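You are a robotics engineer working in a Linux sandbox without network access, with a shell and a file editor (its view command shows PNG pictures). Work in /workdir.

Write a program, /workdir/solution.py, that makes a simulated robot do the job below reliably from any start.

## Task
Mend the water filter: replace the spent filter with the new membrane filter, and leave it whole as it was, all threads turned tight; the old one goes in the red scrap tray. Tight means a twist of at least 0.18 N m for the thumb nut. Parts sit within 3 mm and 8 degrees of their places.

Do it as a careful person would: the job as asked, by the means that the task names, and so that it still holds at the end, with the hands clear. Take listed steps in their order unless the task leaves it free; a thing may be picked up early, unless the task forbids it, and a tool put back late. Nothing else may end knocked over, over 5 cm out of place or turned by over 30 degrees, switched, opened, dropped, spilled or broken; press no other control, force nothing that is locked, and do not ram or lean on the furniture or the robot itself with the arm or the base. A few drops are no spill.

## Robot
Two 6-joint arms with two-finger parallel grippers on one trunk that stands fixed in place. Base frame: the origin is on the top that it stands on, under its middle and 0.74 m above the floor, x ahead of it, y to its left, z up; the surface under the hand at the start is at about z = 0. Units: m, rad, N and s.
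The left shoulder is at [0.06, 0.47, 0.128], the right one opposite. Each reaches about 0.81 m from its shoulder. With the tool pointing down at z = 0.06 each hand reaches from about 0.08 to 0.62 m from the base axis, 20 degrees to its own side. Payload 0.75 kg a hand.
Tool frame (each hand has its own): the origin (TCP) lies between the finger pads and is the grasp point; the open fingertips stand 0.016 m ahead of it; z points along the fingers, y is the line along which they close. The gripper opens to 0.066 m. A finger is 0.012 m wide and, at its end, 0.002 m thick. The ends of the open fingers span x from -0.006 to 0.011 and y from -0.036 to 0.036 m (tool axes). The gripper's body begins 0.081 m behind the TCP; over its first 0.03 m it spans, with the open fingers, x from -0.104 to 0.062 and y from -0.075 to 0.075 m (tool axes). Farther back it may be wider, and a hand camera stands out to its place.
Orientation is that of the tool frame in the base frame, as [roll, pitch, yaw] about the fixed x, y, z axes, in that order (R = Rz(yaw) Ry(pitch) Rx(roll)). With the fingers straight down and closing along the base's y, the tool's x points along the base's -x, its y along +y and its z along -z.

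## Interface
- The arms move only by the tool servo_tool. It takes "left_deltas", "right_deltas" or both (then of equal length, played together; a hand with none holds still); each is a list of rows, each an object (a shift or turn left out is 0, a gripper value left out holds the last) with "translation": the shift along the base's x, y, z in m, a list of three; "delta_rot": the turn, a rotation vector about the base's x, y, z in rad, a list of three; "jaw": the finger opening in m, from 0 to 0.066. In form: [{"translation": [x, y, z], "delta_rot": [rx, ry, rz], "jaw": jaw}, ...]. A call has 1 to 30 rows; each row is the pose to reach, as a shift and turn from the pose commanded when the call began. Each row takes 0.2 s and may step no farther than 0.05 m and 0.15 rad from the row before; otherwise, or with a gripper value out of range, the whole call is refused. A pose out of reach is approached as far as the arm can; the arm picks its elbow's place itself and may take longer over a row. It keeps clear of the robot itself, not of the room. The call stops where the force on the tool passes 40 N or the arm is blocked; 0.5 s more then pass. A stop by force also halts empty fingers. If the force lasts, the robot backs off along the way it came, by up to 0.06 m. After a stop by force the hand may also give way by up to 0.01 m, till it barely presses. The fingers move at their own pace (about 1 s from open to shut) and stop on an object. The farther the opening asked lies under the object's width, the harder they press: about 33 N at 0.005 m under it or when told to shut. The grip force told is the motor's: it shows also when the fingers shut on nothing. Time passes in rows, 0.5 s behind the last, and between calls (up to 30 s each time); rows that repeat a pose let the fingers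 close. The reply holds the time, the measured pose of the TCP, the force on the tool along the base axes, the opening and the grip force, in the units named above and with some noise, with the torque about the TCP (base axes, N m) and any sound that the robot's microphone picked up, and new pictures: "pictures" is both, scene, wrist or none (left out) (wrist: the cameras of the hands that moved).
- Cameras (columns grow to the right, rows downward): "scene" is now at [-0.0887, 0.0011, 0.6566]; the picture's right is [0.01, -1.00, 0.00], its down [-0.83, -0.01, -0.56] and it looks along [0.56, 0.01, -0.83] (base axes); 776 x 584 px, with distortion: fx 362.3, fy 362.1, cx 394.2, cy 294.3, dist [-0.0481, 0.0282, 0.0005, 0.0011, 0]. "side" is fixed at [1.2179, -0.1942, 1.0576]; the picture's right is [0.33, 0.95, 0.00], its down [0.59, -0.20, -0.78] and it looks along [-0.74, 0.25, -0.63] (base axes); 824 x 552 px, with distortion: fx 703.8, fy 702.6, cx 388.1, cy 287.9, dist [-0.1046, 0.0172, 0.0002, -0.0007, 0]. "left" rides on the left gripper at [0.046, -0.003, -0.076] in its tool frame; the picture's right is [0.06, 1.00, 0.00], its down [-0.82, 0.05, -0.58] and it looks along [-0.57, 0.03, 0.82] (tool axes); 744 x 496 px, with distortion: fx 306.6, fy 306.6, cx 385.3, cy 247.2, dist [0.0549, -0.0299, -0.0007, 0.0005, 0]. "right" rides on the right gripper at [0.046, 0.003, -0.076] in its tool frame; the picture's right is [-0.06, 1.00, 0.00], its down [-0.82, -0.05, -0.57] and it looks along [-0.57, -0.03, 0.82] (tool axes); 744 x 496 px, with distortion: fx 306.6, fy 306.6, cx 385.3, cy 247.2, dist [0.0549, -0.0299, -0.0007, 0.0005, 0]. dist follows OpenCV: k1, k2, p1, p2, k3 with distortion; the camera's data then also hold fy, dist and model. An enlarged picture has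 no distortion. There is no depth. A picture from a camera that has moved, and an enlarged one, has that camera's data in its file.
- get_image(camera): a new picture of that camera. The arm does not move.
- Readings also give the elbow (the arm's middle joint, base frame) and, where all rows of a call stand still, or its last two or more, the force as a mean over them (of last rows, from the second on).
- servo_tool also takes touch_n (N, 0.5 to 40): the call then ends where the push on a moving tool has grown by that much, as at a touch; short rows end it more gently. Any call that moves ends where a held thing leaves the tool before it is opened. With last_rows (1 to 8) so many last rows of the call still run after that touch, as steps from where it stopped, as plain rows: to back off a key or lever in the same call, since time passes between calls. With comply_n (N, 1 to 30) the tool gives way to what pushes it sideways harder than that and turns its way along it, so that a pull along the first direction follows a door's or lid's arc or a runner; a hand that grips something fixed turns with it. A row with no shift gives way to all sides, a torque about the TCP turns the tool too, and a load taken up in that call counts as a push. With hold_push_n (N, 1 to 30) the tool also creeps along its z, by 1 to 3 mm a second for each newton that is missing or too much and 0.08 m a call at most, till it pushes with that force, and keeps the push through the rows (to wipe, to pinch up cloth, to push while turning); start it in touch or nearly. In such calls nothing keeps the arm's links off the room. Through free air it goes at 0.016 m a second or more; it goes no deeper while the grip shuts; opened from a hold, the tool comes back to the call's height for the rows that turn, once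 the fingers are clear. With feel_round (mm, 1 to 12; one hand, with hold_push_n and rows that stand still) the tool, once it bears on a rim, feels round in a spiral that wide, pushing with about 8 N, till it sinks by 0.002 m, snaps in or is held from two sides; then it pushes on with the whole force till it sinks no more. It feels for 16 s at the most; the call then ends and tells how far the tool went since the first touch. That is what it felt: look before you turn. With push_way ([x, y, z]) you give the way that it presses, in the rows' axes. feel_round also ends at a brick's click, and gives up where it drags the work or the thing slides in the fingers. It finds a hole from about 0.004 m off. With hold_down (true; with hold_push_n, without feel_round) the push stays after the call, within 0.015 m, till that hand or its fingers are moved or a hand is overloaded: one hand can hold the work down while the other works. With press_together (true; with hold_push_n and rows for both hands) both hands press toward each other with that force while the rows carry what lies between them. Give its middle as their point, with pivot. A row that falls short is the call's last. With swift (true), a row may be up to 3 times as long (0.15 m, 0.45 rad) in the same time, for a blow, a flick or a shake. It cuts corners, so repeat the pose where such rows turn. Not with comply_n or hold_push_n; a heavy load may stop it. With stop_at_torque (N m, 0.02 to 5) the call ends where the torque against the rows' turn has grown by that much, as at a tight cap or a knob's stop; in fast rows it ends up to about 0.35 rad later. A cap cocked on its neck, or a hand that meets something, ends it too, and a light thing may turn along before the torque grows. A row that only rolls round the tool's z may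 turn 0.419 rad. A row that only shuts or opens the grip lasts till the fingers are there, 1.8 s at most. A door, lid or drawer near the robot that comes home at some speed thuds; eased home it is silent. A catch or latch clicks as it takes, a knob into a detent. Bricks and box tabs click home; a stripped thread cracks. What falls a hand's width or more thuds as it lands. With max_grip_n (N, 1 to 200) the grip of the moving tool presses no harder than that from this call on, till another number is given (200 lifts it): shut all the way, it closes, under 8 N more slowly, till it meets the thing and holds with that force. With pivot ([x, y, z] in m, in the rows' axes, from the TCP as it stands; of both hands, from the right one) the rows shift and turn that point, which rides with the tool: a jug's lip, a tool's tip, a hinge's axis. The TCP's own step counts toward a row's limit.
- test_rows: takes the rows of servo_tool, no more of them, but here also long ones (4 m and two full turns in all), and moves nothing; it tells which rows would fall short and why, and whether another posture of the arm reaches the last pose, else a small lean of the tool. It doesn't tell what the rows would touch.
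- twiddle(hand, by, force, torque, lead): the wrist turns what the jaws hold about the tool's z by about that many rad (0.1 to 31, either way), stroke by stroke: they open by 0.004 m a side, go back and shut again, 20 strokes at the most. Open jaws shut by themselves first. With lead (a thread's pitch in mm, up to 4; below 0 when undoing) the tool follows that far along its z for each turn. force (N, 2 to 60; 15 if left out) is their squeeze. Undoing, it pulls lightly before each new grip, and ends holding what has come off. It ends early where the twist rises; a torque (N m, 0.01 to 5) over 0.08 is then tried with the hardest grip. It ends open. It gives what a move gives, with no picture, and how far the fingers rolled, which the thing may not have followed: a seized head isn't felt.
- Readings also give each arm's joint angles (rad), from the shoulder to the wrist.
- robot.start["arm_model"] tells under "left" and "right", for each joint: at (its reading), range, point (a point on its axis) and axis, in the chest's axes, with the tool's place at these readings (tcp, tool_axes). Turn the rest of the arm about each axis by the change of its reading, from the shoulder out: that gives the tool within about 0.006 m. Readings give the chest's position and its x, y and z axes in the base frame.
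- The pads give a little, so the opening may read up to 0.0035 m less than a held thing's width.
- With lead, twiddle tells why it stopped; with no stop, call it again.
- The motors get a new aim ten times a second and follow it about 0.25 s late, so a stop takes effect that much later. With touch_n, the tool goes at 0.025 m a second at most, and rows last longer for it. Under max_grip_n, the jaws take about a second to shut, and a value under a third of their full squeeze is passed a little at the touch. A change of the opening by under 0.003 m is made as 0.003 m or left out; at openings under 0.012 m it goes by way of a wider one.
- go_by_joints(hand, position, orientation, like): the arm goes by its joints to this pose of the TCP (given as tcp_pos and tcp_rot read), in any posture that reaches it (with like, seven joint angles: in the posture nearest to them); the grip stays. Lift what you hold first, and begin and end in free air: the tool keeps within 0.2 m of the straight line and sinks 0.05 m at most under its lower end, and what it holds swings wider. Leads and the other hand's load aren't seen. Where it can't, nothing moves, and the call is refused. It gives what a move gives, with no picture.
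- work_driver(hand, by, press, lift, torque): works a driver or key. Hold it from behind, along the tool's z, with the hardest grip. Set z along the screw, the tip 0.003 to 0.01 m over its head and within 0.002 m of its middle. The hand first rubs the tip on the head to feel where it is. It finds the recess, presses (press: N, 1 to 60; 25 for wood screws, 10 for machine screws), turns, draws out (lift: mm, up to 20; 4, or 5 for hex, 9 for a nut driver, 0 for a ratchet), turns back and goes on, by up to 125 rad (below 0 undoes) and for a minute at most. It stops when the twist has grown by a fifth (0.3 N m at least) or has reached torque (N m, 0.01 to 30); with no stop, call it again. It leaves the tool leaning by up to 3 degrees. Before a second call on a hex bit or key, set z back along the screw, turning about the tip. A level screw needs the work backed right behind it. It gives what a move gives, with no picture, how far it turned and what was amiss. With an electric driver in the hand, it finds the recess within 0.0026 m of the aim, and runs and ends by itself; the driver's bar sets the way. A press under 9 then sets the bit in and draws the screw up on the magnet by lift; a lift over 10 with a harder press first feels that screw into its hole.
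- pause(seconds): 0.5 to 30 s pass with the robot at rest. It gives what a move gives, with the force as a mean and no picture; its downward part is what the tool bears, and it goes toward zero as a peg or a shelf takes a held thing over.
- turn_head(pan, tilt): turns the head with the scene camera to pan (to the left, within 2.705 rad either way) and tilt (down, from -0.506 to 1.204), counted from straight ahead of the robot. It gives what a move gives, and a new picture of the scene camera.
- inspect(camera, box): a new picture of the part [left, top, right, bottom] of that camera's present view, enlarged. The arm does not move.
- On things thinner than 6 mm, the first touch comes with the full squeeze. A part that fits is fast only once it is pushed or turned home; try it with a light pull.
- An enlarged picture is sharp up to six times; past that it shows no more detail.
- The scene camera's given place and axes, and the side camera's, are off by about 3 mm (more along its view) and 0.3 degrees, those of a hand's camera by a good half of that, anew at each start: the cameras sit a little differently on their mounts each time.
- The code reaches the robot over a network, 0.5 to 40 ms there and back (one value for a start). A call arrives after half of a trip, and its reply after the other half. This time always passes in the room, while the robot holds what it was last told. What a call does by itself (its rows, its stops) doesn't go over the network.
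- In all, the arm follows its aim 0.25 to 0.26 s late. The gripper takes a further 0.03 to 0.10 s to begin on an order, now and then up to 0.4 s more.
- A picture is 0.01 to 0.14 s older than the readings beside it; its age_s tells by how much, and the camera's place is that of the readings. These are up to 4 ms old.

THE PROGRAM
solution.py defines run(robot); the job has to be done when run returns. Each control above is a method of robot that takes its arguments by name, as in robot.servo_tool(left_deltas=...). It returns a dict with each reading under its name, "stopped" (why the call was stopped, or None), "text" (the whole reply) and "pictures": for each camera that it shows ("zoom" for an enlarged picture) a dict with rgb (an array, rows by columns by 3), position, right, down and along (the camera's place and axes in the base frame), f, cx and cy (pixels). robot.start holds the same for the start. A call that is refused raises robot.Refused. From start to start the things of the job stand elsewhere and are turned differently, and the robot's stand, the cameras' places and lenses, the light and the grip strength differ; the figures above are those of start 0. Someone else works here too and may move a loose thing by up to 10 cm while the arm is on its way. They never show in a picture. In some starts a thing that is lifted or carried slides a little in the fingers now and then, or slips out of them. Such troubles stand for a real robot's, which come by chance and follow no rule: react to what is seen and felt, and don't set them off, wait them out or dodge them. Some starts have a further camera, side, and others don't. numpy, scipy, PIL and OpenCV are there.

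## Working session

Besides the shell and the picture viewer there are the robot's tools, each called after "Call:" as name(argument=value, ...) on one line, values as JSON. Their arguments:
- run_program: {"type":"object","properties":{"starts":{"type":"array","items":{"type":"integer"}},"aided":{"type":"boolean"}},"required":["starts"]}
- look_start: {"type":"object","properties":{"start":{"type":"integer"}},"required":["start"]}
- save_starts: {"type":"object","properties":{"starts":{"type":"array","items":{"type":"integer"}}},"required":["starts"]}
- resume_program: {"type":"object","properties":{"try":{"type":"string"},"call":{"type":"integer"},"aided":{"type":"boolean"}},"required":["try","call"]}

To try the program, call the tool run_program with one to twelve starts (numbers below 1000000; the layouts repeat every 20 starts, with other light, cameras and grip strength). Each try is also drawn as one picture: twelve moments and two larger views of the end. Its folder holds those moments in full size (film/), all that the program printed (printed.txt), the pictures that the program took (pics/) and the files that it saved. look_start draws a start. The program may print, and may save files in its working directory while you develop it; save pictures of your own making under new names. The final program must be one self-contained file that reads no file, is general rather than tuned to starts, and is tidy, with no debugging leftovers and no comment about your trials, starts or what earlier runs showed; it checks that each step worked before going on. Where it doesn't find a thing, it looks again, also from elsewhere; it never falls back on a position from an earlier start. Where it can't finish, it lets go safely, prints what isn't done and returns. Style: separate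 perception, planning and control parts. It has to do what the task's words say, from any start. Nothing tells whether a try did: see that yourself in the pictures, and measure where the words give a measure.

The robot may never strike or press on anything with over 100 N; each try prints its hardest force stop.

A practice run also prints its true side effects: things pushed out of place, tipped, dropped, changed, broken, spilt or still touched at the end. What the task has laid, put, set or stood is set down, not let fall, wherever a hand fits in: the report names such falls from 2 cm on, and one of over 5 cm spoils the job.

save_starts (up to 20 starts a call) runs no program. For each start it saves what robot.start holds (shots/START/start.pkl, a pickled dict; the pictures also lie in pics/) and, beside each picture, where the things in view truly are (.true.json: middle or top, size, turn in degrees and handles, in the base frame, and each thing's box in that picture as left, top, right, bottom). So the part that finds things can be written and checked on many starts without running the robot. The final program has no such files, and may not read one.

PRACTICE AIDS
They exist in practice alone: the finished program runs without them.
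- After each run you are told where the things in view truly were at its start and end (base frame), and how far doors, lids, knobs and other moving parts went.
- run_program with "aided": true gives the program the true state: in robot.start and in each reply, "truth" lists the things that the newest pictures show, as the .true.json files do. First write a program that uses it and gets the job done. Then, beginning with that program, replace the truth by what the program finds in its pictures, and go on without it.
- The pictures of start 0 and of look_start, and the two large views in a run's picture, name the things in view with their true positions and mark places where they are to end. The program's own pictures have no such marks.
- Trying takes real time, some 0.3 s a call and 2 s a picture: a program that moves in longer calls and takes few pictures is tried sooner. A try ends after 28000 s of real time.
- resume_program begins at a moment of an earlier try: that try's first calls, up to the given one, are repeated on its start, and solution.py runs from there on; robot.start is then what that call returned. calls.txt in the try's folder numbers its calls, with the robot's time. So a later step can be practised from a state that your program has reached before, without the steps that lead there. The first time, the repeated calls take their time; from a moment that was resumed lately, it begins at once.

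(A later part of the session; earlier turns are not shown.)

```bash
cd /workdir && cat src/h_job.py src/i_run.py
```

```text
# ======================================================================================
# The job. Each step can be begun again from wherever a trouble has left it
# ======================================================================================

# Forces in newtons, twists in newton metres
UNDO_PULL, THREAD_PUSH = 3.0, 2.5
LINK_PUSH = (4, 6, 8, 10, 12, 14, 17, 20, 24)
BEARING_TWIST, ENOUGH_TWIST, AMPLE_TWIST = 0.12, 0.24, 0.32
ATTEMPTS = 6


class Job:
    def __init__(self, robot):
        self.robot = robot
        self.scene = Scene()
        self.hands = {side: Hand(robot, side, self.scene) for side in SIDES}
        self.bar_room = []

    def steps(self):
        return [("look the kit over", self.prepare, ()),
                ("pull the right pipe link off", self.pull_link, ("right",)),
                ("pull the left pipe link off", self.pull_link, ("left",)),
                ("unscrew the left thumb nut", self.unscrew_nut, ("left",)),
                ("unscrew the right thumb nut", self.unscrew_nut, ("right",)),
                ("lift the clamp bar off", self.lift_bar, ()),
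                ("put the spent filter in the scrap tray", self.scrap_filter, ()),
                ("put the new filter in", self.fit_filter, ()),
                ("put the clamp bar back", self.fit_bar, ()),
                ("put the right thumb nut on", self.fit_nut, ("right",)),
                ("screw the right thumb nut tight", self.screw_nut, ("right",)),
                ("put the left thumb nut on", self.fit_nut, ("left",)),
                ("screw the left thumb nut tight", self.screw_nut, ("left",)),
                ("push the left pipe link on", self.fit_link, ("left",)),
                ("push the right pipe link on", self.fit_link, ("right",)),
                ("clear the hands", self.clear_hands, ())]

    def perform(self, text, step, arguments):
        """Does a step, with a fresh look at everything after each trouble. Tells whether it worked."""
        for attempt in range(ATTEMPTS):
            try:
                if attempt:
                    self.recover(empty_handed=attempt % 2 == 0)
                step(*arguments)
                return True
            except Trouble as trouble:
                print(f"While trying to {text}: {trouble}.")
        return False

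    # ---- Keeping track of things ----

    def overview(self):
        return View(self.robot.get_image(camera="scene")["pictures"]["scene"])

    def close_up(self, part):
        """An enlarged picture from the head of all round a part's last place, down to the table."""
        view, points = self.overview(), apply(part.place, part.points)
        self.scene.register(view)
        low, high = (points.min(0) - 0.12) * (1, 1, 0), points.max(0) + (0.12, 0.12, 0)
        pixels = view.pixels_of(grid(*np.c_[low, high]))
        first = np.clip(pixels.min(0), 0, view.size - 100)
        box = np.r_[first, np.clip(pixels.max(0), first + 100, view.size)].astype(int).tolist()
        enlarged = View(self.robot.inspect(camera="scene", box=box)["pictures"]["zoom"])
        enlarged.place = view.place
        return enlarged

    def prepare(self):
        scene = self.scene
        if not scene.survey(self.overview()):
            for hand in self.hands.values():
                hand.arm.move(hand.home, TRAVEL_SPEED)
            if not scene.survey(self.overview()):
                raise Trouble("the rack is not seen")
        for hand in self.hands.values():
            hand.calibrate()
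            hand.arm.anchor()
            hand.rest()
            hand.look()
        for part, y in ((scene.tray, -RING_Y), (scene.fresh, RING_Y)):
            part.place = scene.board.place @ pose((0, y, MAT_TOP))
            self.search(part)
        planner = self.hands["right"].planner
        grip = planner.grip(scene.bar, [scene.bar.place], np.pi / 2)
        if grip is None:
            raise Trouble("the clamp bar is out of reach")
        self.bar_room = [scene.bar.stand_in(planner.parking(scene.bar, grip))]

    def recover(self, empty_handed):
        """Gets the hands free and finds everything anew; what they hold may be put down, to be taken afresh."""
        scene = self.scene
        for hand in self.hands.values():
            hand.back_off()
        self.clear_hands()
        if not scene.survey(self.overview()):
            raise Trouble("the rack is not seen")
        for part in scene.parts:
            if part.state == LOST:
                self.search(part)
        for hand in self.hands.values():
            if hand.held and empty_handed:
                self.park(hand)

    def views(self, part):
        """One picture after another: of a part's last place from the head and from the hands, then of the whole table."""
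        point = part.centre
        yield self.close_up(part)
        for hand in self.hands_near(point):
            for heading in (0, -hand.arm.sign * np.pi / 2, hand.arm.sign * np.pi / 2):
                try:
                    self.use(hand.side).look_at(np.r_[point[:2], max(point[2], 0.16)], [heading])
                except Trouble:
                    continue
                yield hand.view
        self.clear_hands()
        view = self.overview()
        self.scene.register(view)
        yield view

    def search(self, part):
        """Finds a part that has gone from its place."""
        for view in self.views(part):
            if self.scene.find(view, part):
                if part is self.scene.fresh:
                    self.scene.label_votes[:] = 0
                    self.scene.read_label(view)
                return
        raise Trouble(f"the {part.name} is nowhere to be seen")

    # ---- Handling parts ----

    def use(self, side):
        """The hand of this side, with the other one out of its way."""
        self.hands["left" if side == "right" else "right"].rest()
        return self.hands[side]

    def hands_near(self, point):
        return sorted(self.hands.values(), key=lambda hand: -hand.arm.sign * point[1])

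    def clear_hands(self):
        for hand in self.hands.values():
            hand.rest()

    def fetch(self, hand, part, heading, *places):
        """Has the hand take a part and lift it clear, with a grip that also serves at these places."""
        if hand.held is not part:
            grip = lambda: hand.planner.grip(part, [part.place, *places], heading)
            if part.state == LOOSE and (not part.stands or grip() is None):
                self.move_aside(part)
            self.use(hand.side).take(part, grip())

    def move_aside(self, part):
        """Takes a part that is awkwardly placed with any hand and grip, and stands it where it is handy."""
        for hand in self.hands_near(part.centre):
            grip = hand.planner.grip(part, [part.place], hand.planner.outward_heading(part.centre), awkward=True)
            if grip is not None and hand.held is None:
                self.use(hand.side).take(part, grip)
                return self.park(hand)
        raise Trouble(f"neither hand has a grip on the {part.name}")

    def park(self, hand):
        scene, part = self.scene, hand.held
        taken = [scene.spent.stand_in(scene.tray.place)] + self.bar_room * (part is not scene.bar)
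        place = hand.planner.parking(part, inverse(hand.hold), taken)
        hand.set_down(lambda: place)

    def insert(self, hand, part, place, heading, forces, look):
        """Takes a part to its seat, place(), which look() helps to find, and presses it home."""
        if part.state == FITTED:
            hand.surround(part, hand.planner.grip(part, [part.place], heading))
            hand.close_on(part)
        else:
            self.fetch(hand, part, heading, place())
            hand.feel_in(place, look)
        hand.push_home(place(), forces)

    def release(self, hand, height):
        """Lets go of a part in its seat, and sees that it sits there."""
        part = hand.held
        hand.leave(height, FITTED)
        hand.confirm(part)

    # ---- The thumb nuts ----

    def on_stud(self, side, height):
        height = np.clip(height, NUT_Z, THREAD_Z)
        return upright((*self.scene.studs[side].place[:2, 3], height), yaw_of(self.scene.nuts[side].place))

    def over_stud(self, side, height):
        """The tool's pose on the stud's axis, with the pads at a nut that is this high; the roll stays."""
        place = (*self.scene.studs[side].place[:2, 3], height + self.scene.nuts[side].grasp.height)
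        return pose(place, pointing_down(heading_of(self.hands[side].arm.pose))) @ pose(-EZ * PAD[2])

    def reach_nut(self, side):
        hand, nut = self.hands[side], self.scene.nuts[side]
        hand.surround(nut, pose(EZ * nut.grasp.height, pointing_down(-yaw_of(nut.place))) @ pose(-EZ * PAD[2]))

    def regrip_nut(self, side, winding):
        """Turns the open fingers round the nut to where a stroke begins, centres them and shuts them."""
        hand, nut = self.hands[side], self.scene.nuts[side]
        goal = lambda: self.over_stud(side, max(nut.place[2, 3], NUT_Z))
        hand.arm.settle(goal(), EZ * PAD[2], tolerance(3.0, 2.0, 3.0, 20))
        hand.arm.wind(winding, dwell=2)
        hand.steer(goal, EZ * PAD[2], tolerance(1.0, 1.5, 1.5, 20), lambda: hand.look(nut))
        hand.close_on(nut)

    def unscrew_nut(self, side):
        hand, nut = self.use(side), self.scene.nuts[side]
        if nut.state == FITTED:
            self.reach_nut(side)
            for _ in range(16):
                self.regrip_nut(side, ROLL_RANGE)
                before = hand.height()
                hand.arm.wind(-ROLL_RANGE, UNDO_PULL * EZ)
                if hand.press(before + 0.007, [5]):
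                    break
                hand.open(FITTED)
                nut.place = self.on_stud(side, before + THREAD_LEAD * ROLL_RANGE / np.pi)
            else:
                raise Trouble(f"the {nut.name} does not come off")
            hand.arm.move(self.over_stud(side, STUD_TOP + 0.025))
            hand.look()
        if hand.held:
            self.park(hand)

    def fit_nut(self, side):
        hand, nut = self.use(side), self.scene.nuts[side]
        if nut.state != FITTED:
            self.insert(hand, nut, lambda: self.on_stud(side, THREAD_Z), 0.0, TOUCH, hand.look)
            self.release(hand, THREAD_Z)

    def run_down(self, hand):
        """Turns the held nut clockwise, bit by bit, till the wrist's range ends or the nut bears on
        something. Tells whether it does."""
        arm = hand.arm
        push = THREAD_PUSH if hand.height() > THREAD_Z - THREAD_LEAD else 1.0
        for winding in np.linspace(-ROLL_RANGE, ROLL_RANGE, 6)[1:]:
            arm.wind(winding, -push * EZ, dwell=1)
            hand.check()
            if arm.twist() > BEARING_TWIST:
                return True
        return False

    def tighten(self, hand):
        """Twists the held nut harder and harder, till the twist is ample. Tells the greatest twist that
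        it bore for two steps running."""
        arm, twist, borne = hand.arm, 0.0, 0.0
        for winding in arm.winding + np.arange(1, 17) * 0.03:
            arm.wind(winding, dwell=2)
            hand.check()
            twist, borne = arm.twist(), max(borne, min(twist, arm.twist()))
            if borne > AMPLE_TWIST:
                break
        return borne

    def screw_nut(self, side):
        hand, nut = self.use(side), self.scene.nuts[side]
        self.reach_nut(side)
        bears = False
        for _ in range(16):
            self.regrip_nut(side, -ROLL_RANGE)
            before = hand.height()
            twist = self.tighten(hand) if bears else 0.0
            bears = twist > BEARING_TWIST or self.run_down(hand)
            turns = (hand.arm.winding + ROLL_RANGE) / (2 * np.pi)
            hand.open(FITTED)
            nut.place = self.on_stud(side, before - THREAD_LEAD * turns)
            if twist > ENOUGH_TWIST:
                break
        else:
            raise Trouble(f"the {nut.name} does not get tight")
        hand.retreat()
        hand.look(nut)
        hand.confirm(nut)
        if nut.place[2, 3] > NUT_Z + 0.002:
            raise Trouble(f"the {nut.name} is jammed above the bar")
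        print(f"The {nut.name} is tight: {twist:.2f} N m.")

    # ---- The links, the bar and the filters ----

    def pull_link(self, side):
        hand, link = self.use(side), self.scene.links[side]
        if link.state != LOOSE:
            self.fetch(hand, link, -hand.arm.sign * np.pi / 2)
            self.park(hand)

    def lift_bar(self):
        hand, bar = self.use("right"), self.scene.bar
        if bar.state != LOOSE:
            self.fetch(hand, bar, np.pi / 2)
            self.park(hand)

    def scrap_filter(self):
        hand, spent, tray = self.use("left"), self.scene.spent, self.scene.tray
        if spent.state != LOOSE or not self.scene.in_tray(spent):
            self.fetch(hand, spent, -np.pi / 3)
            yaw = yaw_of(hand.where())
            hand.set_down(lambda: upright(tray.place[:3, 3] + EZ * TRAY_FLOOR, yaw), tray)
            hand.confirm(spent)

    def study_label(self, hand):
        """Looks at an edge of the new filter's label from close by, so that it can face as the others do."""
        fresh = self.scene.fresh
        for edges in ((1, -1), (-1, 1)):
            headings = yaw_of(fresh.place) + np.array(edges) * LABEL_HALF_ANGLE
            hand.look_at(apply(fresh.place, EZ * FILTER_HEIGHT), headings, fresh)
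            hand.confirm(fresh)
            if self.scene.read_label(hand.view) < 3 * DEG:
                break

    def fit_filter(self):
        hand, fresh = self.use("right"), self.scene.fresh
        if fresh.state == LOOSE:
            if not fresh.stands:
                self.move_aside(fresh)
            self.study_label(self.use("right"))
        self.insert(hand, fresh, lambda: self.scene.seat_of(fresh), 0.0, NUDGE, hand.look)
        self.release(hand, FOOT_Z)

    def watch_bar(self):
        """The bar hides the rack from the hand that holds it, so the other hand sights it against the stud."""
        holder, watcher = self.hands["right"], self.hands["left"]
        rack, bar = self.scene.rack.place, self.scene.bar
        holder.look()
        seen = watcher.look_at(apply(rack, (0, STUD_Y + 0.07, STUD_TOP)), [yaw_of(rack) - np.pi / 2], bar)
        if seen and watcher.sees(bar):
            holder.hold = inverse(holder.arm.pose) @ bar.place
        return seen

    def fit_bar(self):
        hand, studs = self.use("right"), self.scene.studs
        place = lambda: across(studs["left"].place[:3, 3], studs["right"].place[:3, 3], BAR_Z)
        self.insert(hand, self.scene.bar, place, np.pi / 2, NUDGE, self.watch_bar)
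        self.release(hand, BAR_Z)

    def fit_link(self, side):
        hand, link, filters = self.use(side), self.scene.links[side], self.scene.in_slots()
        pair = filters[:2] if side == "left" else filters[2:]
        place = lambda: across(*(apply(part.place, EZ * FILTER_HEIGHT) for part in pair), LINK_Z)
        if link.state != FITTED or not hand.snapped:
            self.insert(hand, link, place, -hand.arm.sign * np.pi / 2, LINK_PUSH, lambda: hand.look(*pair))
            if not hand.snapped and hand.press(hand.height() + 0.004, PULL[:1]):
                raise Trouble(f"the {link.name} is not fast")
            self.release(hand, LINK_Z)

    def give_up(self):
        """Puts down what the hands hold, and draws them back."""
        for hand in self.hands.values():
            for action in (hand.back_off, lambda: hand.held and self.park(hand), hand.rest):
                try:
                    action()
                except Trouble as trouble:
                    print(f"While letting go: {trouble}.")


def run(robot):
    job = Job(robot)
    steps = job.steps()
    for number, step in enumerate(steps):
        if not job.perform(*step):
            job.give_up()
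            print("Not done: " + "; ".join(text for text, _, _ in steps[number:]) + ".")
            return
    print("The water filter is mended.")
```

```bash
cd /workdir && cat src/z_dev.py; sed -n '/def viewpoint/,/^    def [a-z_]*(self, [a-z, ]*):$/p' src/f_plan.py | head -30
```

```text
import pickle, time, os, glob, traceback
def fmt(v,k=1e3): return '['+' '.join('%.1f'%(x*k) for x in np.ravel(v))+']'
def fpose(e): return fmt(e[:3])+fmt(e[3:],1/DEG)
class Rec:
    def __init__(s, robot):
        s._r=robot; s.start=robot.start; s.Refused=robot.Refused; s.n=0; s.tag=''; s.t0=time.time(); s.clock=robot.start['clock']; s.truth=None
        s._keep('start',{},robot.start)
    def _keep(s,name,kw,r):
        q={k:v for k,v in r.items() if k!='pictures'}
        q['pictures']={c:{k:(v if k!='rgb' else cv2.imencode('.png',v)[1]) for k,v in p.items()} for c,p in (r.get('pictures') or {}).items()}
        with open('log.pkl','ab') as f: pickle.dump((s.n,s.tag,name,kw,q),f)
        s.last=r; s.clock=r.get('clock',s.clock)
        if r.get('pictures'): s.truth=r.get('truth')
    def __getattr__(s,name):
        def call(**kw):
            r=getattr(s._r,name)(**kw); s.n+=1
            s._keep(name,kw,r)
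            if r.get('stopped') or r.get('heard'): T('     !!',name,r.get('stopped'),r.get('heard'))
            return r
        return call
REC=None; JOB=None
def T(*a):
    with open('trace.txt','a') as f: print('#%d t%.0f'%(REC.n,REC.clock),*a,file=f)
import builtins
def print(*a,**k):
    builtins.print(*a,**k)
    if not k and REC: T('PRINT',*a)
def state(job):
    S=job.scene
    d=dict(colours=[p.material for p in S.filters],board=S.board.place,rack=S.rack.place,parts={p.name:(p.place,p.state) for p in S.parts},
           scene={k:v for k,v in vars(S).items() if isinstance(v,(float,int,np.ndarray))},room=[b.place for b in job.bar_room],
           job={k:v for k,v in vars(job).items() if isinstance(v,(float,int,np.ndarray,set))})
    for side,h in job.hands.items():
        plain=lambda o:{k:v for k,v in vars(o).items() if isinstance(v,(float,bool,str,np.ndarray))}
        d[side]=dict(hand=plain(h),held=h.held and h.held.name,arm=plain(h.arm),chain=plain(h.arm.chain),lag=plain(h.arm.lag))
    return d
def restore(job,d):
    S=job.scene; S.stock(d['colours']); S.board.place=d['board']; S.rack.place=d['rack']; vars(S).update(d['scene']); vars(job).update(d.get('job',{}))
    for p in S.parts: p.place,p.state=d['parts'][p.name]
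    job.bar_room=[S.bar.stand_in(p) for p in d['room']]
    for side,h in job.hands.items():
        e=d[side]; h.hold=None; vars(h).update(e['hand']); h.held=([p for p in S.parts if p.name==e['held']]+[None])[0]
        vars(h.arm).update(e['arm']); vars(h.arm.chain).update(e['chain']); vars(h.arm.lag).update(e['lag'])
TRUE={'spent filter':'spent filter','new filter':'new membrane filter','clamp bar':'clamp bar','scrap tray':'red scrap tray','white filter':'sediment filter','blue filter':'carbon filter','green filter':'polishing filter'}
def vs_truth(part):
    name=TRUE.get(part.name) or part.name.split(' ',1)[1]
    tr=[t for t in REC.truth or [] if t['name']==name]; rk=[t for t in REC.truth or [] if t['name']=='blue kit board']
    if not tr or not rk: return part.name+':-'
    c=part.centre-np.r_[JOB.scene.board.place[:2,3]-rk[0]['centre'][:2],0]
    t=min(tr,key=lambda t:norm(np.array(t['centre'])-c))
    return '%s err%s z%.1f tilt %.1f/%s'%(part.name,fmt(c-t['centre']),part.place[2,3]*1e3,part.tilt/DEG,t['tilt'])+('' if part.round and 'filter' not in name else ' yaw %.1f/%.0f'%(yaw_of(part.place)/DEG,t['yaw']+90))
def hook(cls,name,after):
    f=getattr(cls,name)
    def g(s,*a,**k):
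        arm=s.arm if hasattr(s,'arm') else s
        pre=arm.pose if hasattr(arm,'pose') else None
        if name=='locate':
            with open('looks.pkl','ab') as fh: pickle.dump((REC.n,s.side,[p.name for p in (a[1] if len(a)>1 else ())],state(JOB)),fh)
        r=f(s,*a,**k); after(s,a,k,r,pre); return r
    setattr(cls,name,g)
def a_locate(h,a,k,r,pre):
    S=h.scene; parts=list(a[1] if len(a)>1 else ())+[h.held]*(h.held is not None)
    T(h.side[0],'look',r,'%.2f/%d'%agreement(h.outlines,[b for b in S.bodies() if b is not h.held]),'corr',fpose(difference(h.arm.pose,pre)),'|',*['%s %.2f/%d;'%(vs_truth(p),*agreement(h.outlines,[p])) for p in parts],
      *(['hold',fpose(difference(h.hold,h.hold0))] if h.held and getattr(h,'hold0',None) is not None else []))
def rel(arm): return fmt(arm.pose[:3,3]-JOB.scene.rack.place[:3,3])
def install():
    hook(Hand,'locate',a_locate)
    hook(Arm,'move',lambda s,a,k,r,p:T(s.side[0],'move',rel(s),'miss',fpose(difference(a[0],s.pose))))
    hook(Arm,'settle',lambda s,a,k,r,p:T(s.side[0],'settle',fpose(difference(a[0]@pose(a[1]),p@pose(a[1]))),'->',fpose(difference(a[0]@pose(a[1]),s.pose@pose(a[1])))))
    hook(Arm,'push',lambda s,a,k,r,p:T(s.side[0],'push',a[0][2],'moved',fpose(difference(s.pose,p)),rel(s),'F',s.force,'w',s.width))
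    hook(Arm,'grip',lambda s,a,k,r,p:T(s.side[0],'grip',a,'moved',fpose(difference(s.pose,p)),'w',s.width))
    hook(Arm,'wind',lambda s,a,k,r,p:T(s.side[0],'wind %.2f'%a[0],'lag %.1f'%((a[0]-s.winding)*1e3),'Tz',s.torque[2],'twist %.3f'%s.twist(),'moved',fmt((s.pose-p)[:3,3]),rel(s),'w',s.width))
    hook(Groping,'missed',lambda s,a,k,r,p:T('   MISSED',fpose(a[0])))
    hook(Scene,'find',lambda s,a,k,r,p:T('   find',r,a[1].state,vs_truth(a[1])))
    hook(Scene,'read_label',lambda s,a,k,r,p:T('   label +-%.0f'%(r/DEG),vs_truth(s.fresh)))
    hook(Job,'recover',lambda s,a,k,r,p:T('   recovered'))
    hook(Hand,'go',lambda s,a,k,r,p:T(s.side[0],'go',rel(s.arm),'miss',fpose(difference(a[0],s.arm.pose)),'q',s.arm.joints.round(2),'lean %.0f'%(angle_between(-s.arm.pose[:3,2],EZ)/DEG)))
    hook(Hand,'close_on',lambda s,a,k,r,p:setattr(s,'hold0',s.hold))
def dev_run(robot,until=99):
    global REC,JOB
    REC=Rec(robot); install(); first=0
    number=int(os.getcwd().split('start')[-1].split('_')[0]); os.makedirs('/workdir/ck',exist_ok=True)
    if robot.start['clock']>0.5:
        cks=[pickle.load(open(f,'rb')) for f in glob.glob(f'/workdir/ck/{number}_*.ck')]
        key=lambda c:abs(c['clock']-robot.start['clock'])+1e3*norm(np.array(c['at'])-np.r_[robot.start['left_tcp_pos'],robot.start['right_tcp_pos']])
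        ck=min(cks,key=key); print('resume',ck['step'],ck['n'],key(ck))
        REC.start=pickle.load(open(f'/workdir/ck/{number}.start','rb')); JOB=Job(REC); restore(JOB,ck['state']); first=ck['step']; REC.n=ck['n']
    else:
        pickle.dump(dict(robot.start),open(f'/workdir/ck/{number}.start','wb')); JOB=Job(REC)
    for k,(text,step,args) in list(enumerate(JOB.steps()))[first:until]:
        T('=====',k,text)
        try: ok=JOB.perform(text,step,args)
        except Exception as e:
            T(traceback.format_exc()); print('CRASH',k,text,repr(e)); break
        if not ok: print('FAILED',k,text); JOB.give_up(); break
        if k in (2,4,5,6,8,12,15): REC.get_image(camera='scene')
        if k==5:
            for p in JOB.scene.loose(): JOB.close_up(p); T('closeup',p.name)
        if k==12: T('RECHECK'); JOB.perform('recheck',JOB.screw_nut,('right',))
        r=REC.pause(seconds=0.5)
        pickle.dump(dict(step=k+1,n=REC.n,clock=r['clock'],at=np.r_[r['left_tcp_pos'],r['right_tcp_pos']],state=state(JOB)),open(f'/workdir/ck/{number}_{os.path.basename(os.getcwd())[:3]}_{k+1}.ck','wb'))
        T('checkpoint',k+1)
    print('calls',REC.n,'clock',REC.clock,'real %.0f'%(time.time()-REC.t0))
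    def viewpoint(self, point, headings, load):
        """A free pose of the tool from which its camera looks down at a point, along one of these headings."""
        for height, back in ((0.06, 0.04), (0.06, 0.01), (0.12, 0.04), (0.20, 0.06)):
            for heading in headings:
                tool = pose(point + EZ * height, pointing_down(heading)) @ pose(EX * back)
                if self.reaches(tool) and self.clearance([tool], load)[0] > TRAVEL_ROOM:
                    return tool
        raise Trouble(f"the {self.arm.side} hand has no view of {point.round(3)}")

    def parking(self, part, grip, taken=()):
        """A free place for a part where this grip can set it down; 'taken' are things yet to be put down."""
        scene = self.scene
        liked = apply(scene.rack.place, part.lay_by)
        others = [scene.rack, scene.ring(), *taken, *scene.loose(), *keep_outs(scene)]
        outline = part.points[::max(len(part.points) // 60, 1)]
        options = []
        for x, y, spin in grid(np.arange(-0.24, 0.12, 0.01), np.arange(-0.45, 0.46, 0.01),
                               [0] if part is scene.bar else [0, -np.pi / 2, np.pi / 2, np.pi]):
            place = scene.board.place @ upright((x, y, 0), spin - heading_of(grip) * part.round)
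            margins = scene.mat_margin(apply(place, outline))
            if margins.min() > 0.006 or margins.max() < -0.025:
                place[2, 3] = MAT_TOP * (margins.min() > 0)
                hard_to_see = margins.min() < 0 and part.material != "black"
                options.append((norm(place[:2, 3] - liked[:2]) + 0.01 * abs(spin) + 0.4 * hard_to_see, len(options), place))
        load = self.load(part.grasp.width + FINGER_ROOM)
        for _, _, place in sorted(options):
            points, tool = apply(place, outline), place @ grip
            if (all(thing.distance(points).min() > 0.018 for thing in others) and self.reaches(tool, 2 * HOVER, EASY_BEND)
                    and self.clearance([tool], load, ground=False, also=taken)[0] > 0.014):
                return place
```

```bash
cd /workdir && grep -n "PRINT\|!!\|=====\|MISSED" runs/011_start40/trace.txt | cut -c1-260 | head -70
```

```text
1:#0 t0 ===== 0 look the kit over
12:#14 t15 ===== 1 pull the right pipe link off
21:#22 t26      !! servo_tool None pop
39:#38 t46 ===== 2 pull the left pipe link off
49:#48 t64      !! servo_tool None pop
67:#65 t85 ===== 3 unscrew the left thumb nut
145:#143 t206 ===== 4 unscrew the right thumb nut
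223:#222 t328 ===== 5 lift the clamp bar off
256:#263 t363 ===== 6 put the spent filter in the scrap tray
283:#295 t406 ===== 7 put the new filter in
296:#307 t426      !! servo_tool stopped in row 6 (right hand): the held thing left the tool; the commanded pose is now the measured one None
297:#307 t426 PRINT While trying to put the new filter in: the right arm was stopped in row 6 (right hand): the held thing left the tool; the commanded pose is now the measured one.
336:#344 t471 ===== 8 put the clamp bar back
358:#369 t504    MISSED [-0.6 -1.0 15.2][-1.5 1.0 -0.0]
365:#376 t509    MISSED [-0.4 -0.8 23.4][-0.7 0.9 -0.1]
373:#390 t521    MISSED [-1.7 -1.1 19.3][-0.9 1.4 0.0]
374:#390 t521 PRINT While trying to put the clamp bar back: the right hand cannot reach [ 0.318 -0.003  0.198].
379:#396 t532      !! servo_tool stopped in row 3 (right hand): the force on the tool passed its limit at 40 N (the readings are from after the stop); the commanded pose is now the measured one None
380:#396 t532 PRINT While trying to put the clamp bar back: the right arm was stopped in row 3 (right hand): the force on the tool passed its limit at 40 N (the readings are from after the stop); the commanded pose is now the measured one.
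382:#399 t535      !! servo_tool stopped in row 3 (right hand): the force on the tool passed its limit at 40 N (the readings are from after the stop); the commanded pose is now the measured one None
383:#399 t535 PRINT While trying to put the clamp bar back: the right arm was stopped in row 3 (right hand): the force on the tool passed its limit at 40 N (the readings are from after the stop); the commanded pose is now the measured one.
386:#403 t539      !! servo_tool stopped in row 4 (right hand): the force on the tool passed its limit at 40 N (the readings are from after the stop); the commanded pose is now the measured one None
387:#403 t539 PRINT While trying to put the clamp bar back: the right arm was stopped in row 4 (right hand): the force on the tool passed its limit at 40 N (the readings are from after the stop); the commanded pose is now the measured one.
424:#442 t589    MISSED [-0.1 -0.8 19.9][-1.3 0.7 -0.2]
433:#451 t596    MISSED [-0.3 -0.8 19.7][-1.1 0.9 -0.1]
441:#465 t609    MISSED [0.4 1.7 27.7][0.5 -0.0 0.1]
448:#478 t619    MISSED [-0.5 -0.8 23.6][-1.0 0.5 -0.1]
467:#502 t639 ===== 9 put the right thumb nut on
472:#506 t650 PRINT While trying to put the right thumb nut on: the right thumb nut is not seen in its place.
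505:#539 t686 ===== 10 screw the right thumb nut tight
600:#641 t818 PRINT The right thumb nut is tight: 0.33 N m.
602:#642 t819 ===== 11 put the left thumb nut on
630:#691 t877 ===== 12 screw the left thumb nut tight
749:#856 t1072 PRINT The left thumb nut is tight: 0.34 N m.
765:#869 t1093      !! servo_tool stopped in row 4 (right hand): the held thing left the tool; the commanded pose is now the measured one None
766:#869 t1093 PRINT While trying to recheck: the right arm was stopped in row 4 (right hand): the held thing left the tool; the commanded pose is now the measured one.
807:#914 t1148 PRINT The right thumb nut is tight: 0.34 N m.
809:#915 t1149 ===== 13 push the left pipe link on
831:#946 t1194    MISSED [-4.7 -3.7 14.5][0.7 0.5 0.1]
839:#960 t1207    MISSED [-2.6 -7.5 14.1][0.4 -0.1 -0.0]
847:#974 t1220    MISSED [-1.4 -5.7 14.1][0.6 -0.4 0.1]
855:#986 t1232    MISSED [-0.8 -3.4 13.0][1.6 0.4 0.3]
863:#1000 t1245    MISSED [-0.1 -2.1 10.7][1.3 0.2 0.5]
878:#1021 t1265      !! servo_tool None snap
885:#1027 t1270 ===== 14 push the right pipe link on
909:#1050 t1303      !! servo_tool None snap
916:#1056 t1308 ===== 15 clear the hands
919:#1059 t1314 PRINT calls 1059 clock 1314.1 real 5856
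```

```bash
cd /workdir && sed -n '336,466p' runs/011_start40/trace.txt | cut -c1-230 | sed 's/ *w 0.0[0-9]*$//' | grep -v settle | head -112
```

```text
#344 t471 ===== 8 put the clamp bar back
#345 t478 r go [-117.9 -32.3 71.2] miss [-0.4 1.5 0.6][0.2 0.1 0.0] q [ 1.27  0.33  1.67 -0.01  0.95 -0.38] lean 10
#346 t478 r look True 0.91/790 corr [0.2 -0.6 -0.5][-0.0 -0.0 0.1] | clamp bar err[-0.3 -0.3 -0.5] z9.0 tilt 0.0/0 yaw -0.2/0 0.99/386;
#347 t480 r move [-119.2 -30.8 38.7] miss [-0.8 -0.3 -0.3][-0.0 0.4 -0.2]
#348 t480 r look True 0.90/778 corr [-0.1 -0.1 0.1][-0.1 0.0 -0.1] | clamp bar err[-0.3 -0.3 -0.5] z9.0 tilt 0.0/0 yaw -0.1/0 0.93/399;
#349 t481 r move [-120.2 -30.9 27.0] miss [-0.7 -0.3 -0.2][-0.1 0.4 -0.1]
#351 t483 r grip (0,) moved [-0.8 -0.5 0.2][-0.1 0.2 -0.0]
#352 t485 r move [-121.4 -31.1 80.1] miss [0.5 -0.3 -0.1][0.0 -0.3 -0.3]
#353 t485 r look True 0.81/296 corr [0.2 -0.1 0.1][0.1 -0.0 0.0] | clamp bar err[0.3 -0.6 -0.4] z62.0 tilt 0.8/0 yaw 0.1/0 0.99/412; hold [-0.5 0.1 0.1][-0.4 -0.2 0.1]
#354 t489 r go [0.7 0.4 215.3] miss [-0.8 -0.2 3.9][0.5 -0.3 -0.2] q [ 1.07  0.58  0.77  0.01  1.62 -0.55] lean 9
#355 t489 r look True 0.99/245 corr [-0.2 0.0 0.0][-0.0 0.0 0.0] | clamp bar err[-0.2 0.2 -0.4] z197.0 tilt 0.5/1 yaw 0.2/0 0.95/396; hold [-0.5 -0.1 0.2][-0.2 -0.3 0.0]
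#356 t495 l go [2.4 258.9 233.7] miss [-1.8 1.1 2.3][-0.5 0.2 0.3] q [ 0.71 -0.08  1.64 -0.02  1.55 -0.92] lean 1
#357 t495 l look True 0.85/843 corr [-0.4 0.0 0.1][-0.0 0.1 0.0] | clamp bar err[-0.4 0.1 -0.1] z197.4 tilt 0.4/1 yaw 0.2/0 0.94/174;
#358 t496 r move [0.2 -0.7 202.0] miss [-0.5 0.4 -4.1][-0.2 0.1 0.0]
#359 t496 r look True 0.98/264 corr [0.0 0.0 -0.2][-0.0 0.0 -0.0] | clamp bar err[0.5 0.1 0.2] z183.6 tilt 0.2/0 yaw -0.2/0 0.91/378; hold [-0.5 -0.0 0.2][-0.2 -0.3 0.1]
#360 t496 l look True 0.86/853 corr [0.0 -0.0 0.0][-0.0 -0.0 0.0] | clamp bar err[-0.2 0.2 0.0] z183.5 tilt 0.1/0 yaw -0.1/0 0.95/189;
#367 t503 r push -3.0 moved [0.3 0.1 -6.5][-0.8 0.4 0.0] [0.2 -0.2 190.8] F [-1.8 -2.5  1.7]
#368 t504 r push -3.0 moved [0.1 -0.2 -9.1][-1.0 0.6 -0.0] [0.3 -0.4 181.8] F [-5.8 -7.8 -2.9]
#369 t504 r look True 0.95/267 corr [0.0 0.2 0.3][0.0 0.0 -0.0] | clamp bar err[0.2 0.3 -0.5] z164.0 tilt 4.9/5 yaw -0.3/0 0.87/377; hold [-1.0 0.1 0.1][-0.0 -6.6 0.0]
#369 t504    MISSED [-0.6 -1.0 15.2][-1.5 1.0 -0.0]
#370 t506 r move [0.6 0.3 195.0] miss [-0.6 1.4 3.0][0.1 -0.4 0.1]
#371 t506 r look True 0.95/272 corr [-0.2 0.0 -0.0][-0.0 0.0 0.0] | clamp bar err[0.4 0.4 -0.3] z177.2 tilt 0.5/0 yaw -0.2/0 0.89/396; hold [-1.1 0.0 -0.1][-0.1 -7.1 0.0]
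#372 t506 l look True 0.54/515 corr [0.0 -0.0 0.0][-0.0 -0.0 0.0] | clamp bar err[-0.7 0.7 -1.0] z176.5 tilt 0.5/0 yaw -0.1/0 0.68/117;
#375 t509 r push -3.0 moved [-0.2 -0.4 -9.1][-1.0 0.7 -0.0] [1.0 0.8 190.1] F [-10.  -17.8  -8.3]
#376 t509 r look True 0.95/280 corr [0.1 -0.0 -0.1][-0.0 -0.0 0.0] | clamp bar err[-0.3 0.6 -0.3] z172.2 tilt 1.9/2 yaw -0.3/0 0.89/402; hold [-1.3 0.0 -0.1][-0.1 -9.3 0.1]
#376 t509    MISSED [-0.4 -0.8 23.4][-0.7 0.9 -0.1]
#377 t510 r move [0.3 1.5 195.9] miss [-0.4 0.7 1.8][0.2 -0.4 0.0]
#378 t510 r look True 0.96/279 corr [-0.1 -0.0 0.1][-0.0 0.0 -0.0] | clamp bar err[-0.1 -0.2 -0.1] z178.3 tilt 0.5/0 yaw -0.1/0 0.87/393; hold [-1.3 0.1 -0.1][-0.1 -9.5 0.1]
#379 t510 l look True 0.86/840 corr [0.0 -0.0 0.0][-0.0 -0.0 0.0] | clamp bar err[-0.4 0.2 -0.7] z177.7 tilt 0.5/0 yaw -0.1/0 0.87/170;
#388 t520 r push -3.0 moved [-0.4 0.1 -3.8][-0.5 0.4 0.1] [-0.8 0.7 194.0] F [-11.6 -21.5  -6.7]
#389 t521 r push -3.0 moved [-0.1 0.4 -8.3][-0.6 0.5 -0.0] [-0.9 1.1 185.7] F [-0.6 -1.3 -0.7]
#390 t521 r look True 0.94/271 corr [0.1 -0.0 0.1][-0.0 -0.0 0.0] | clamp bar err[0.1 0.3 -0.4] z168.0 tilt 3.6/3 yaw 0.6/1 0.92/439; hold [-1.7 0.1 -0.1][-0.1 -13.7 -0.0]
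#390 t521    MISSED [-1.7 -1.1 19.3][-0.9 1.4 0.0]
#390 t521 PRINT While trying to put the clamp bar back: the right hand cannot reach [ 0.318 -0.003  0.198].
#391 t522 l move [4.2 259.2 278.0] miss [-0.3 0.2 0.8][-0.0 0.4 0.2]
#393 t524 r grip (0,) moved [-1.0 0.0 -0.2][0.0 0.3 0.3]
#394 t525 r move [-2.5 0.8 195.5] miss [0.7 0.3 3.5][0.1 -0.1 -0.2]
#395 t530 l go [-77.0 376.1 298.3] miss [-1.5 0.3 1.7][-0.4 -0.6 0.4] q [ 0.52 -0.48  1.79 -0.01  1.82  0.47] lean 1
#396 t532      !! servo_tool stopped in row 3 (right hand): the force on the tool passed its limit at 40 N (the readings are from after the stop); the commanded pose is now the measured one None
#396 t532 PRINT While trying to put the clamp bar back: the right arm was stopped in row 3 (right hand): the force on the tool passed its limit at 40 N (the readings are from after the stop); the commanded pose is now the measured
#397 t532 r grip (0,) moved [0.5 0.4 -0.4][0.0 -0.1 -0.1]
#399 t535      !! servo_tool stopped in row 3 (right hand): the force on the tool passed its limit at 40 N (the readings are from after the stop); the commanded pose is now the measured one None
#399 t535 PRINT While trying to put the clamp bar back: the right arm was stopped in row 3 (right hand): the force on the tool passed its limit at 40 N (the readings are from after the stop); the commanded pose is now the measured
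#400 t535 r grip (0,) moved [0.8 0.4 -0.7][0.1 -0.1 -0.0]
#401 t536 r move [-20.0 -1.5 203.1] miss [-2.8 -3.1 10.5][0.9 -0.1 0.3]
#403 t539      !! servo_tool stopped in row 4 (right hand): the force on the tool passed its limit at 40 N (the readings are from after the stop); the commanded pose is now the measured one None
#403 t539 PRINT While trying to put the clamp bar back: the right arm was stopped in row 4 (right hand): the force on the tool passed its limit at 40 N (the readings are from after the stop); the commanded pose is now the measured
#404 t540 r grip (0,) moved [0.5 0.1 0.0][-0.1 -0.1 0.0]
#405 t540 r move [-23.6 -4.3 199.3] miss [-2.3 -2.2 9.9][1.2 -0.5 -0.3]
#407 t547 r go [-80.8 -363.8 296.8] miss [2.3 0.3 3.2][0.5 -0.9 -0.2] q [ 0.57 -0.47  1.79 -0.07  1.81  0.51] lean 1
#410 t556 r go [-118.0 -29.5 66.5] miss [-0.2 3.1 5.1][1.0 -0.5 0.2] q [ 1.3   0.49  1.42 -0.09  1.28 -0.31] lean 5
#411 t556 r look True 0.79/292 corr [0.1 -0.2 -0.5][-0.1 0.0 -0.0] | clamp bar err[-0.1 -0.9 0.7] z48.2 tilt 7.8/8 yaw 1.2/1 0.30/144; hold [-5.4 0.3 -0.1][-1.2 -7.1 -1.5]
#412 t558 r move [-120.5 -34.1 28.3] miss [0.7 1.6 2.2][0.5 -0.4 0.1]
#413 t558 r look True 0.93/244 corr [-0.3 -0.0 -0.7][-0.0 0.0 0.0] | clamp bar err[-0.2 -0.6 -0.4] z9.1 tilt 0.9/0 yaw -0.5/0 0.95/422; hold [-6.2 0.4 0.9][-1.7 -7.4 -1.3]
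#415 t560 r push -3.0 moved [-0.3 -0.7 -2.5][-0.2 0.1 0.0] [-121.3 -35.5 26.8] F [ 0.1 -0.6  9.4]
#416 t561 r push -3.0 moved [0.0 0.0 0.0][0.0 -0.0 0.0] [-121.3 -35.5 26.8] F [-0.4 -3.7  9.7]
#417 t562 r push -4.5 moved [0.0 0.0 -0.1][0.0 0.0 0.0] [-121.3 -35.5 26.8] F [ 0.8  4.7 14.3]
#419 t564 r grip (0.0531,) moved [0.1 0.1 0.0][0.0 -0.0 -0.0]
#420 t565 r move [-121.6 -36.4 75.2] miss [-0.6 1.0 -3.4][-0.2 0.1 -0.1]
#421 t565 r look True 0.88/796 corr [0.1 -0.1 0.4][-0.0 -0.0 -0.0] | clamp bar err[0.1 -0.3 -0.5] z9.0 tilt 0.0/0 yaw -0.6/0 0.99/387;
#421 t565    recovered
#422 t567 r go [-120.5 -31.8 72.3] miss [-0.4 0.1 -0.5][-0.2 0.2 0.1] q [ 1.27  0.32  1.68 -0.01  0.94 -0.37] lean 10
#423 t567 r look True 0.93/798 corr [-0.1 -0.1 0.1][-0.0 -0.0 0.0] | clamp bar err[0.2 -0.4 -0.5] z9.0 tilt 0.0/0 yaw -0.6/0 1.00/385;
#424 t568 r move [-121.3 -32.3 35.2] miss [0.2 0.5 3.2][0.2 -0.2 0.2]
#425 t568 r look True 0.90/771 corr [0.3 -0.1 -0.0][-0.0 0.0 0.0] | clamp bar err[0.0 -0.6 -0.5] z9.0 tilt 0.0/0 yaw -0.6/0 0.91/396;
#427 t571 r move [-121.2 -32.9 26.7] miss [-0.5 0.8 0.1][-0.1 -0.1 -0.2]
#430 t574 r grip (0,) moved [-0.2 0.0 0.0][0.0 0.0 0.0]
#431 t576 r move [-121.5 -33.0 76.3] miss [0.3 1.1 3.3][0.6 -0.2 -0.0]
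#432 t576 r look True 0.85/296 corr [-0.4 -0.1 0.1][0.0 0.0 0.0] | clamp bar err[-0.3 -0.9 -0.1] z58.4 tilt 0.7/0 yaw -0.5/0 0.98/408; hold [-0.1 0.1 0.2][-0.5 -0.3 0.0]
#433 t580 r go [0.9 0.7 213.3] miss [-0.9 0.4 5.7][0.6 -0.3 0.0] q [ 1.07  0.58  0.78  0.01  1.61 -0.54] lean 9
#434 t580 r look True 0.97/248 corr [-0.2 0.1 -0.1][-0.0 0.0 0.0] | clamp bar err[-0.0 -0.8 0.3] z192.7 tilt 0.8/1 yaw -0.3/0 0.91/374; hold [0.5 0.1 2.7][-0.4 -0.2 0.1]
#435 t585 l go [5.1 257.3 235.5] miss [-4.6 2.7 0.5][-0.5 0.8 0.4] q [ 0.71 -0.07  1.63 -0.03  1.55 -0.92] lean 1
#436 t585 l look True 0.87/857 corr [-0.3 1.0 0.2][-0.0 0.0 0.0] | clamp bar err[-0.3 -0.8 0.2] z192.7 tilt 0.8/1 yaw -0.2/0 0.95/193;
#437 t587 r move [-0.1 0.2 199.7] miss [0.0 0.3 0.8][0.3 -0.2 0.0]
#438 t587 r look True 0.96/261 corr [0.1 0.1 0.1][0.0 -0.0 -0.0] | clamp bar err[0.4 -0.1 -0.5] z178.9 tilt 0.2/0 yaw -0.2/0 0.95/393; hold [0.4 0.0 3.1][-0.3 -0.3 0.1]
#439 t587 l look True 0.84/818 corr [0.0 -0.0 0.0][-0.0 -0.1 0.0] | clamp bar err[0.0 0.0 -0.7] z178.7 tilt 0.2/0 yaw -0.2/0 0.93/180;
#440 t588 r push -3.0 moved [0.3 0.4 -5.5][-0.5 0.4 -0.0] [0.5 0.6 194.3] F [2.2 4.  5.4]
#441 t589 r push -3.0 moved [-0.1 0.0 -5.1][-0.5 0.3 -0.1] [0.4 0.6 189.1] F [2.5 3.4 5.2]
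#442 t589 r look True 0.94/262 corr [-0.1 0.0 -0.1][0.0 0.0 0.0] | clamp bar err[0.3 -0.8 -0.3] z168.2 tilt 3.3/3 yaw -0.3/0 0.88/381; hold [-0.1 0.1 3.2][-0.2 -4.8 0.1]
#442 t589    MISSED [-0.1 -0.8 19.9][-1.3 0.7 -0.2]
#443 t591 r move [-1.1 1.6 199.3] miss [0.9 0.2 1.5][-0.1 -0.3 0.1]
#444 t591 r look True 0.95/264 corr [-0.1 0.0 0.0][-0.0 0.0 -0.0] | clamp bar err[-0.1 -0.8 0.2] z178.6 tilt 0.9/1 yaw -0.2/0 0.88/383; hold [-0.2 0.1 3.1][-0.3 -5.6 0.2]
#445 t591 l look True 0.85/853 corr [0.0 -0.0 0.0][-0.0 -0.0 0.0] | clamp bar err[-0.7 -0.6 -0.1] z178.3 tilt 0.8/1 yaw -0.1/0 0.96/204;
#448 t594 r push -3.0 moved [-0.4 0.3 -3.6][-0.4 0.3 -0.1] [0.1 2.3 196.5] F [-11.6 -20.3  -7.2]
#449 t595 r push -3.0 moved [0.0 0.0 0.0][0.0 0.1 0.0] [0.1 2.4 196.6] F [-10.4 -20.5  -4.1]
#450 t596 r push -4.5 moved [0.4 -0.6 -7.7][-0.9 0.4 -0.1] [0.6 1.8 188.9] F [-4.5 -8.2  0.4]
#451 t596 r look True 0.92/264 corr [-0.0 0.1 0.0][0.0 -0.0 0.0] | clamp bar err[0.4 -0.8 -0.3] z168.1 tilt 3.4/3 yaw -0.2/0 0.90/406; hold [-0.6 0.1 3.2][-0.4 -9.8 0.2]
#451 t596    MISSED [-0.3 -0.8 19.7][-1.1 0.9 -0.1]
#452 t598 r move [-1.4 3.3 199.8] miss [1.1 0.2 0.8][-0.0 -0.1 -0.0]
#453 t598 r look True 0.96/274 corr [-0.0 0.0 0.0][-0.0 -0.0 -0.0] | clamp bar err[-0.3 -0.3 -0.0] z179.4 tilt 0.8/1 yaw -0.0/0 0.90/411; hold [-0.7 0.1 3.0][-0.5 -10.5 0.2]
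#454 t598 l look True 0.81/800 corr [0.0 -0.0 0.0][-0.0 -0.0 0.0] | clamp bar err[-0.5 -0.0 -0.5] z179.0 tilt 0.8/1 yaw 0.0/0 0.92/196;
#463 t607 r push -3.0 moved [0.4 0.5 -2.8][-0.0 0.1 0.1] [0.6 4.9 196.8] F [ -9.9 -18.6  -4. ]
#464 t608 r push -3.0 moved [-0.1 -0.1 -0.0][0.1 -0.0 -0.0] [0.5 4.8 196.7] F [ 8.4 15.4 19.8]
#465 t609 r push -4.5 moved [-0.0 0.0 -0.0][0.2 -0.1 0.1] [0.5 4.9 196.7] F [ -6.9 -15.2   3.1]
#465 t609    MISSED [0.4 1.7 27.7][0.5 -0.0 0.1]
#466 t610 r move [0.2 4.3 199.3] miss [-0.1 -1.2 1.5][-0.1 -0.2 -0.0]
#467 t610 r look True 0.96/276 corr [-0.3 0.1 -0.0][-0.0 0.0 0.0] | clamp bar err[-0.2 -0.4 -0.4] z179.0 tilt 0.3/0 yaw 0.1/0 0.90/411; hold [-0.7 0.1 3.0][-0.6 -10.4 0.2]
#468 t610 l look True 0.85/835 corr [0.0 -0.0 0.0][-0.0 -0.0 -0.0] | clamp bar err[-0.5 -0.1 -0.9] z178.5 tilt 0.3/0 yaw 0.3/0 0.95/206;
#477 t619 r push -3.0 moved [-0.4 0.1 -7.0][-0.6 0.4 -0.0] [-0.1 2.9 192.5] F [-10.9 -23.  -11.8]
#478 t619 r look True 0.91/301 corr [-0.2 0.2 0.1][0.1 0.0 -0.0] | clamp bar err[0.0 -0.4 -0.2] z172.3 tilt 2.9/3 yaw 0.1/0 0.85/371; hold [-0.4 0.2 3.1][-0.8 -8.5 -0.1]
#478 t619    MISSED [-0.5 -0.8 23.6][-1.0 0.5 -0.1]
#479 t620 r move [0.1 3.0 199.8] miss [-0.3 -0.0 0.7][-0.1 0.1 0.0]
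#480 t620 r look True 0.95/277 corr [0.0 0.1 -0.0][-0.0 -0.0 0.0] | clamp bar err[-0.3 -0.6 -0.1] z179.3 tilt 0.1/1 yaw 0.1/0 0.90/401; hold [-0.3 0.2 3.0][-0.9 -8.2 -0.0]
#481 t620 l look True 0.90/876 corr [0.0 -0.0 -0.0][-0.0 -0.0 -0.0] | clamp bar err[-0.4 -0.4 -0.6] z178.9 tilt 0.2/1 yaw 0.4/0 0.95/203;
#487 t626 r push -3.0 moved [0.1 0.3 -2.9][-0.2 0.0 -0.0] [0.4 3.2 197.3] F [ 0.  -0.3  0.6]
#488 t627 r push -3.0 moved [0.0 -0.0 -6.0][-0.5 0.2 -0.0] [0.5 3.1 191.3] F [2.6 2.8 2.2]
#489 t627 r look True 0.94/295 corr [0.0 0.1 -0.1][0.0 -0.0 -0.0] | clamp bar err[0.5 -0.7 -0.0] z170.4 tilt 0.7/1 yaw 0.3/0 0.93/359; hold [-0.4 0.0 3.4][-0.7 -8.4 -0.2]
#490 t628 r move [-0.3 3.4 180.0] miss [0.7 -0.4 2.3][0.4 -0.0 -0.1]
#491 t629 r move [-0.2 3.3 170.0] miss [0.7 -0.3 1.0][0.1 0.0 -0.1]
#492 t630 r push -3.0 moved [0.1 -0.2 -1.2][-0.1 -0.0 -0.0] [-0.1 3.1 168.8] F [ -8.  -17.1  -5.8]
#493 t632 r push -3.0 moved [-0.0 -0.0 0.0][-0.1 0.1 0.0] [-0.1 3.1 168.8] F [ 0.3 -0.3  6.2]
#494 t633 r push -5.0 moved [-0.0 0.1 -0.1][0.0 -0.0 0.0] [-0.1 3.2 168.7] F [-1.7 -3.3  9.2]
```

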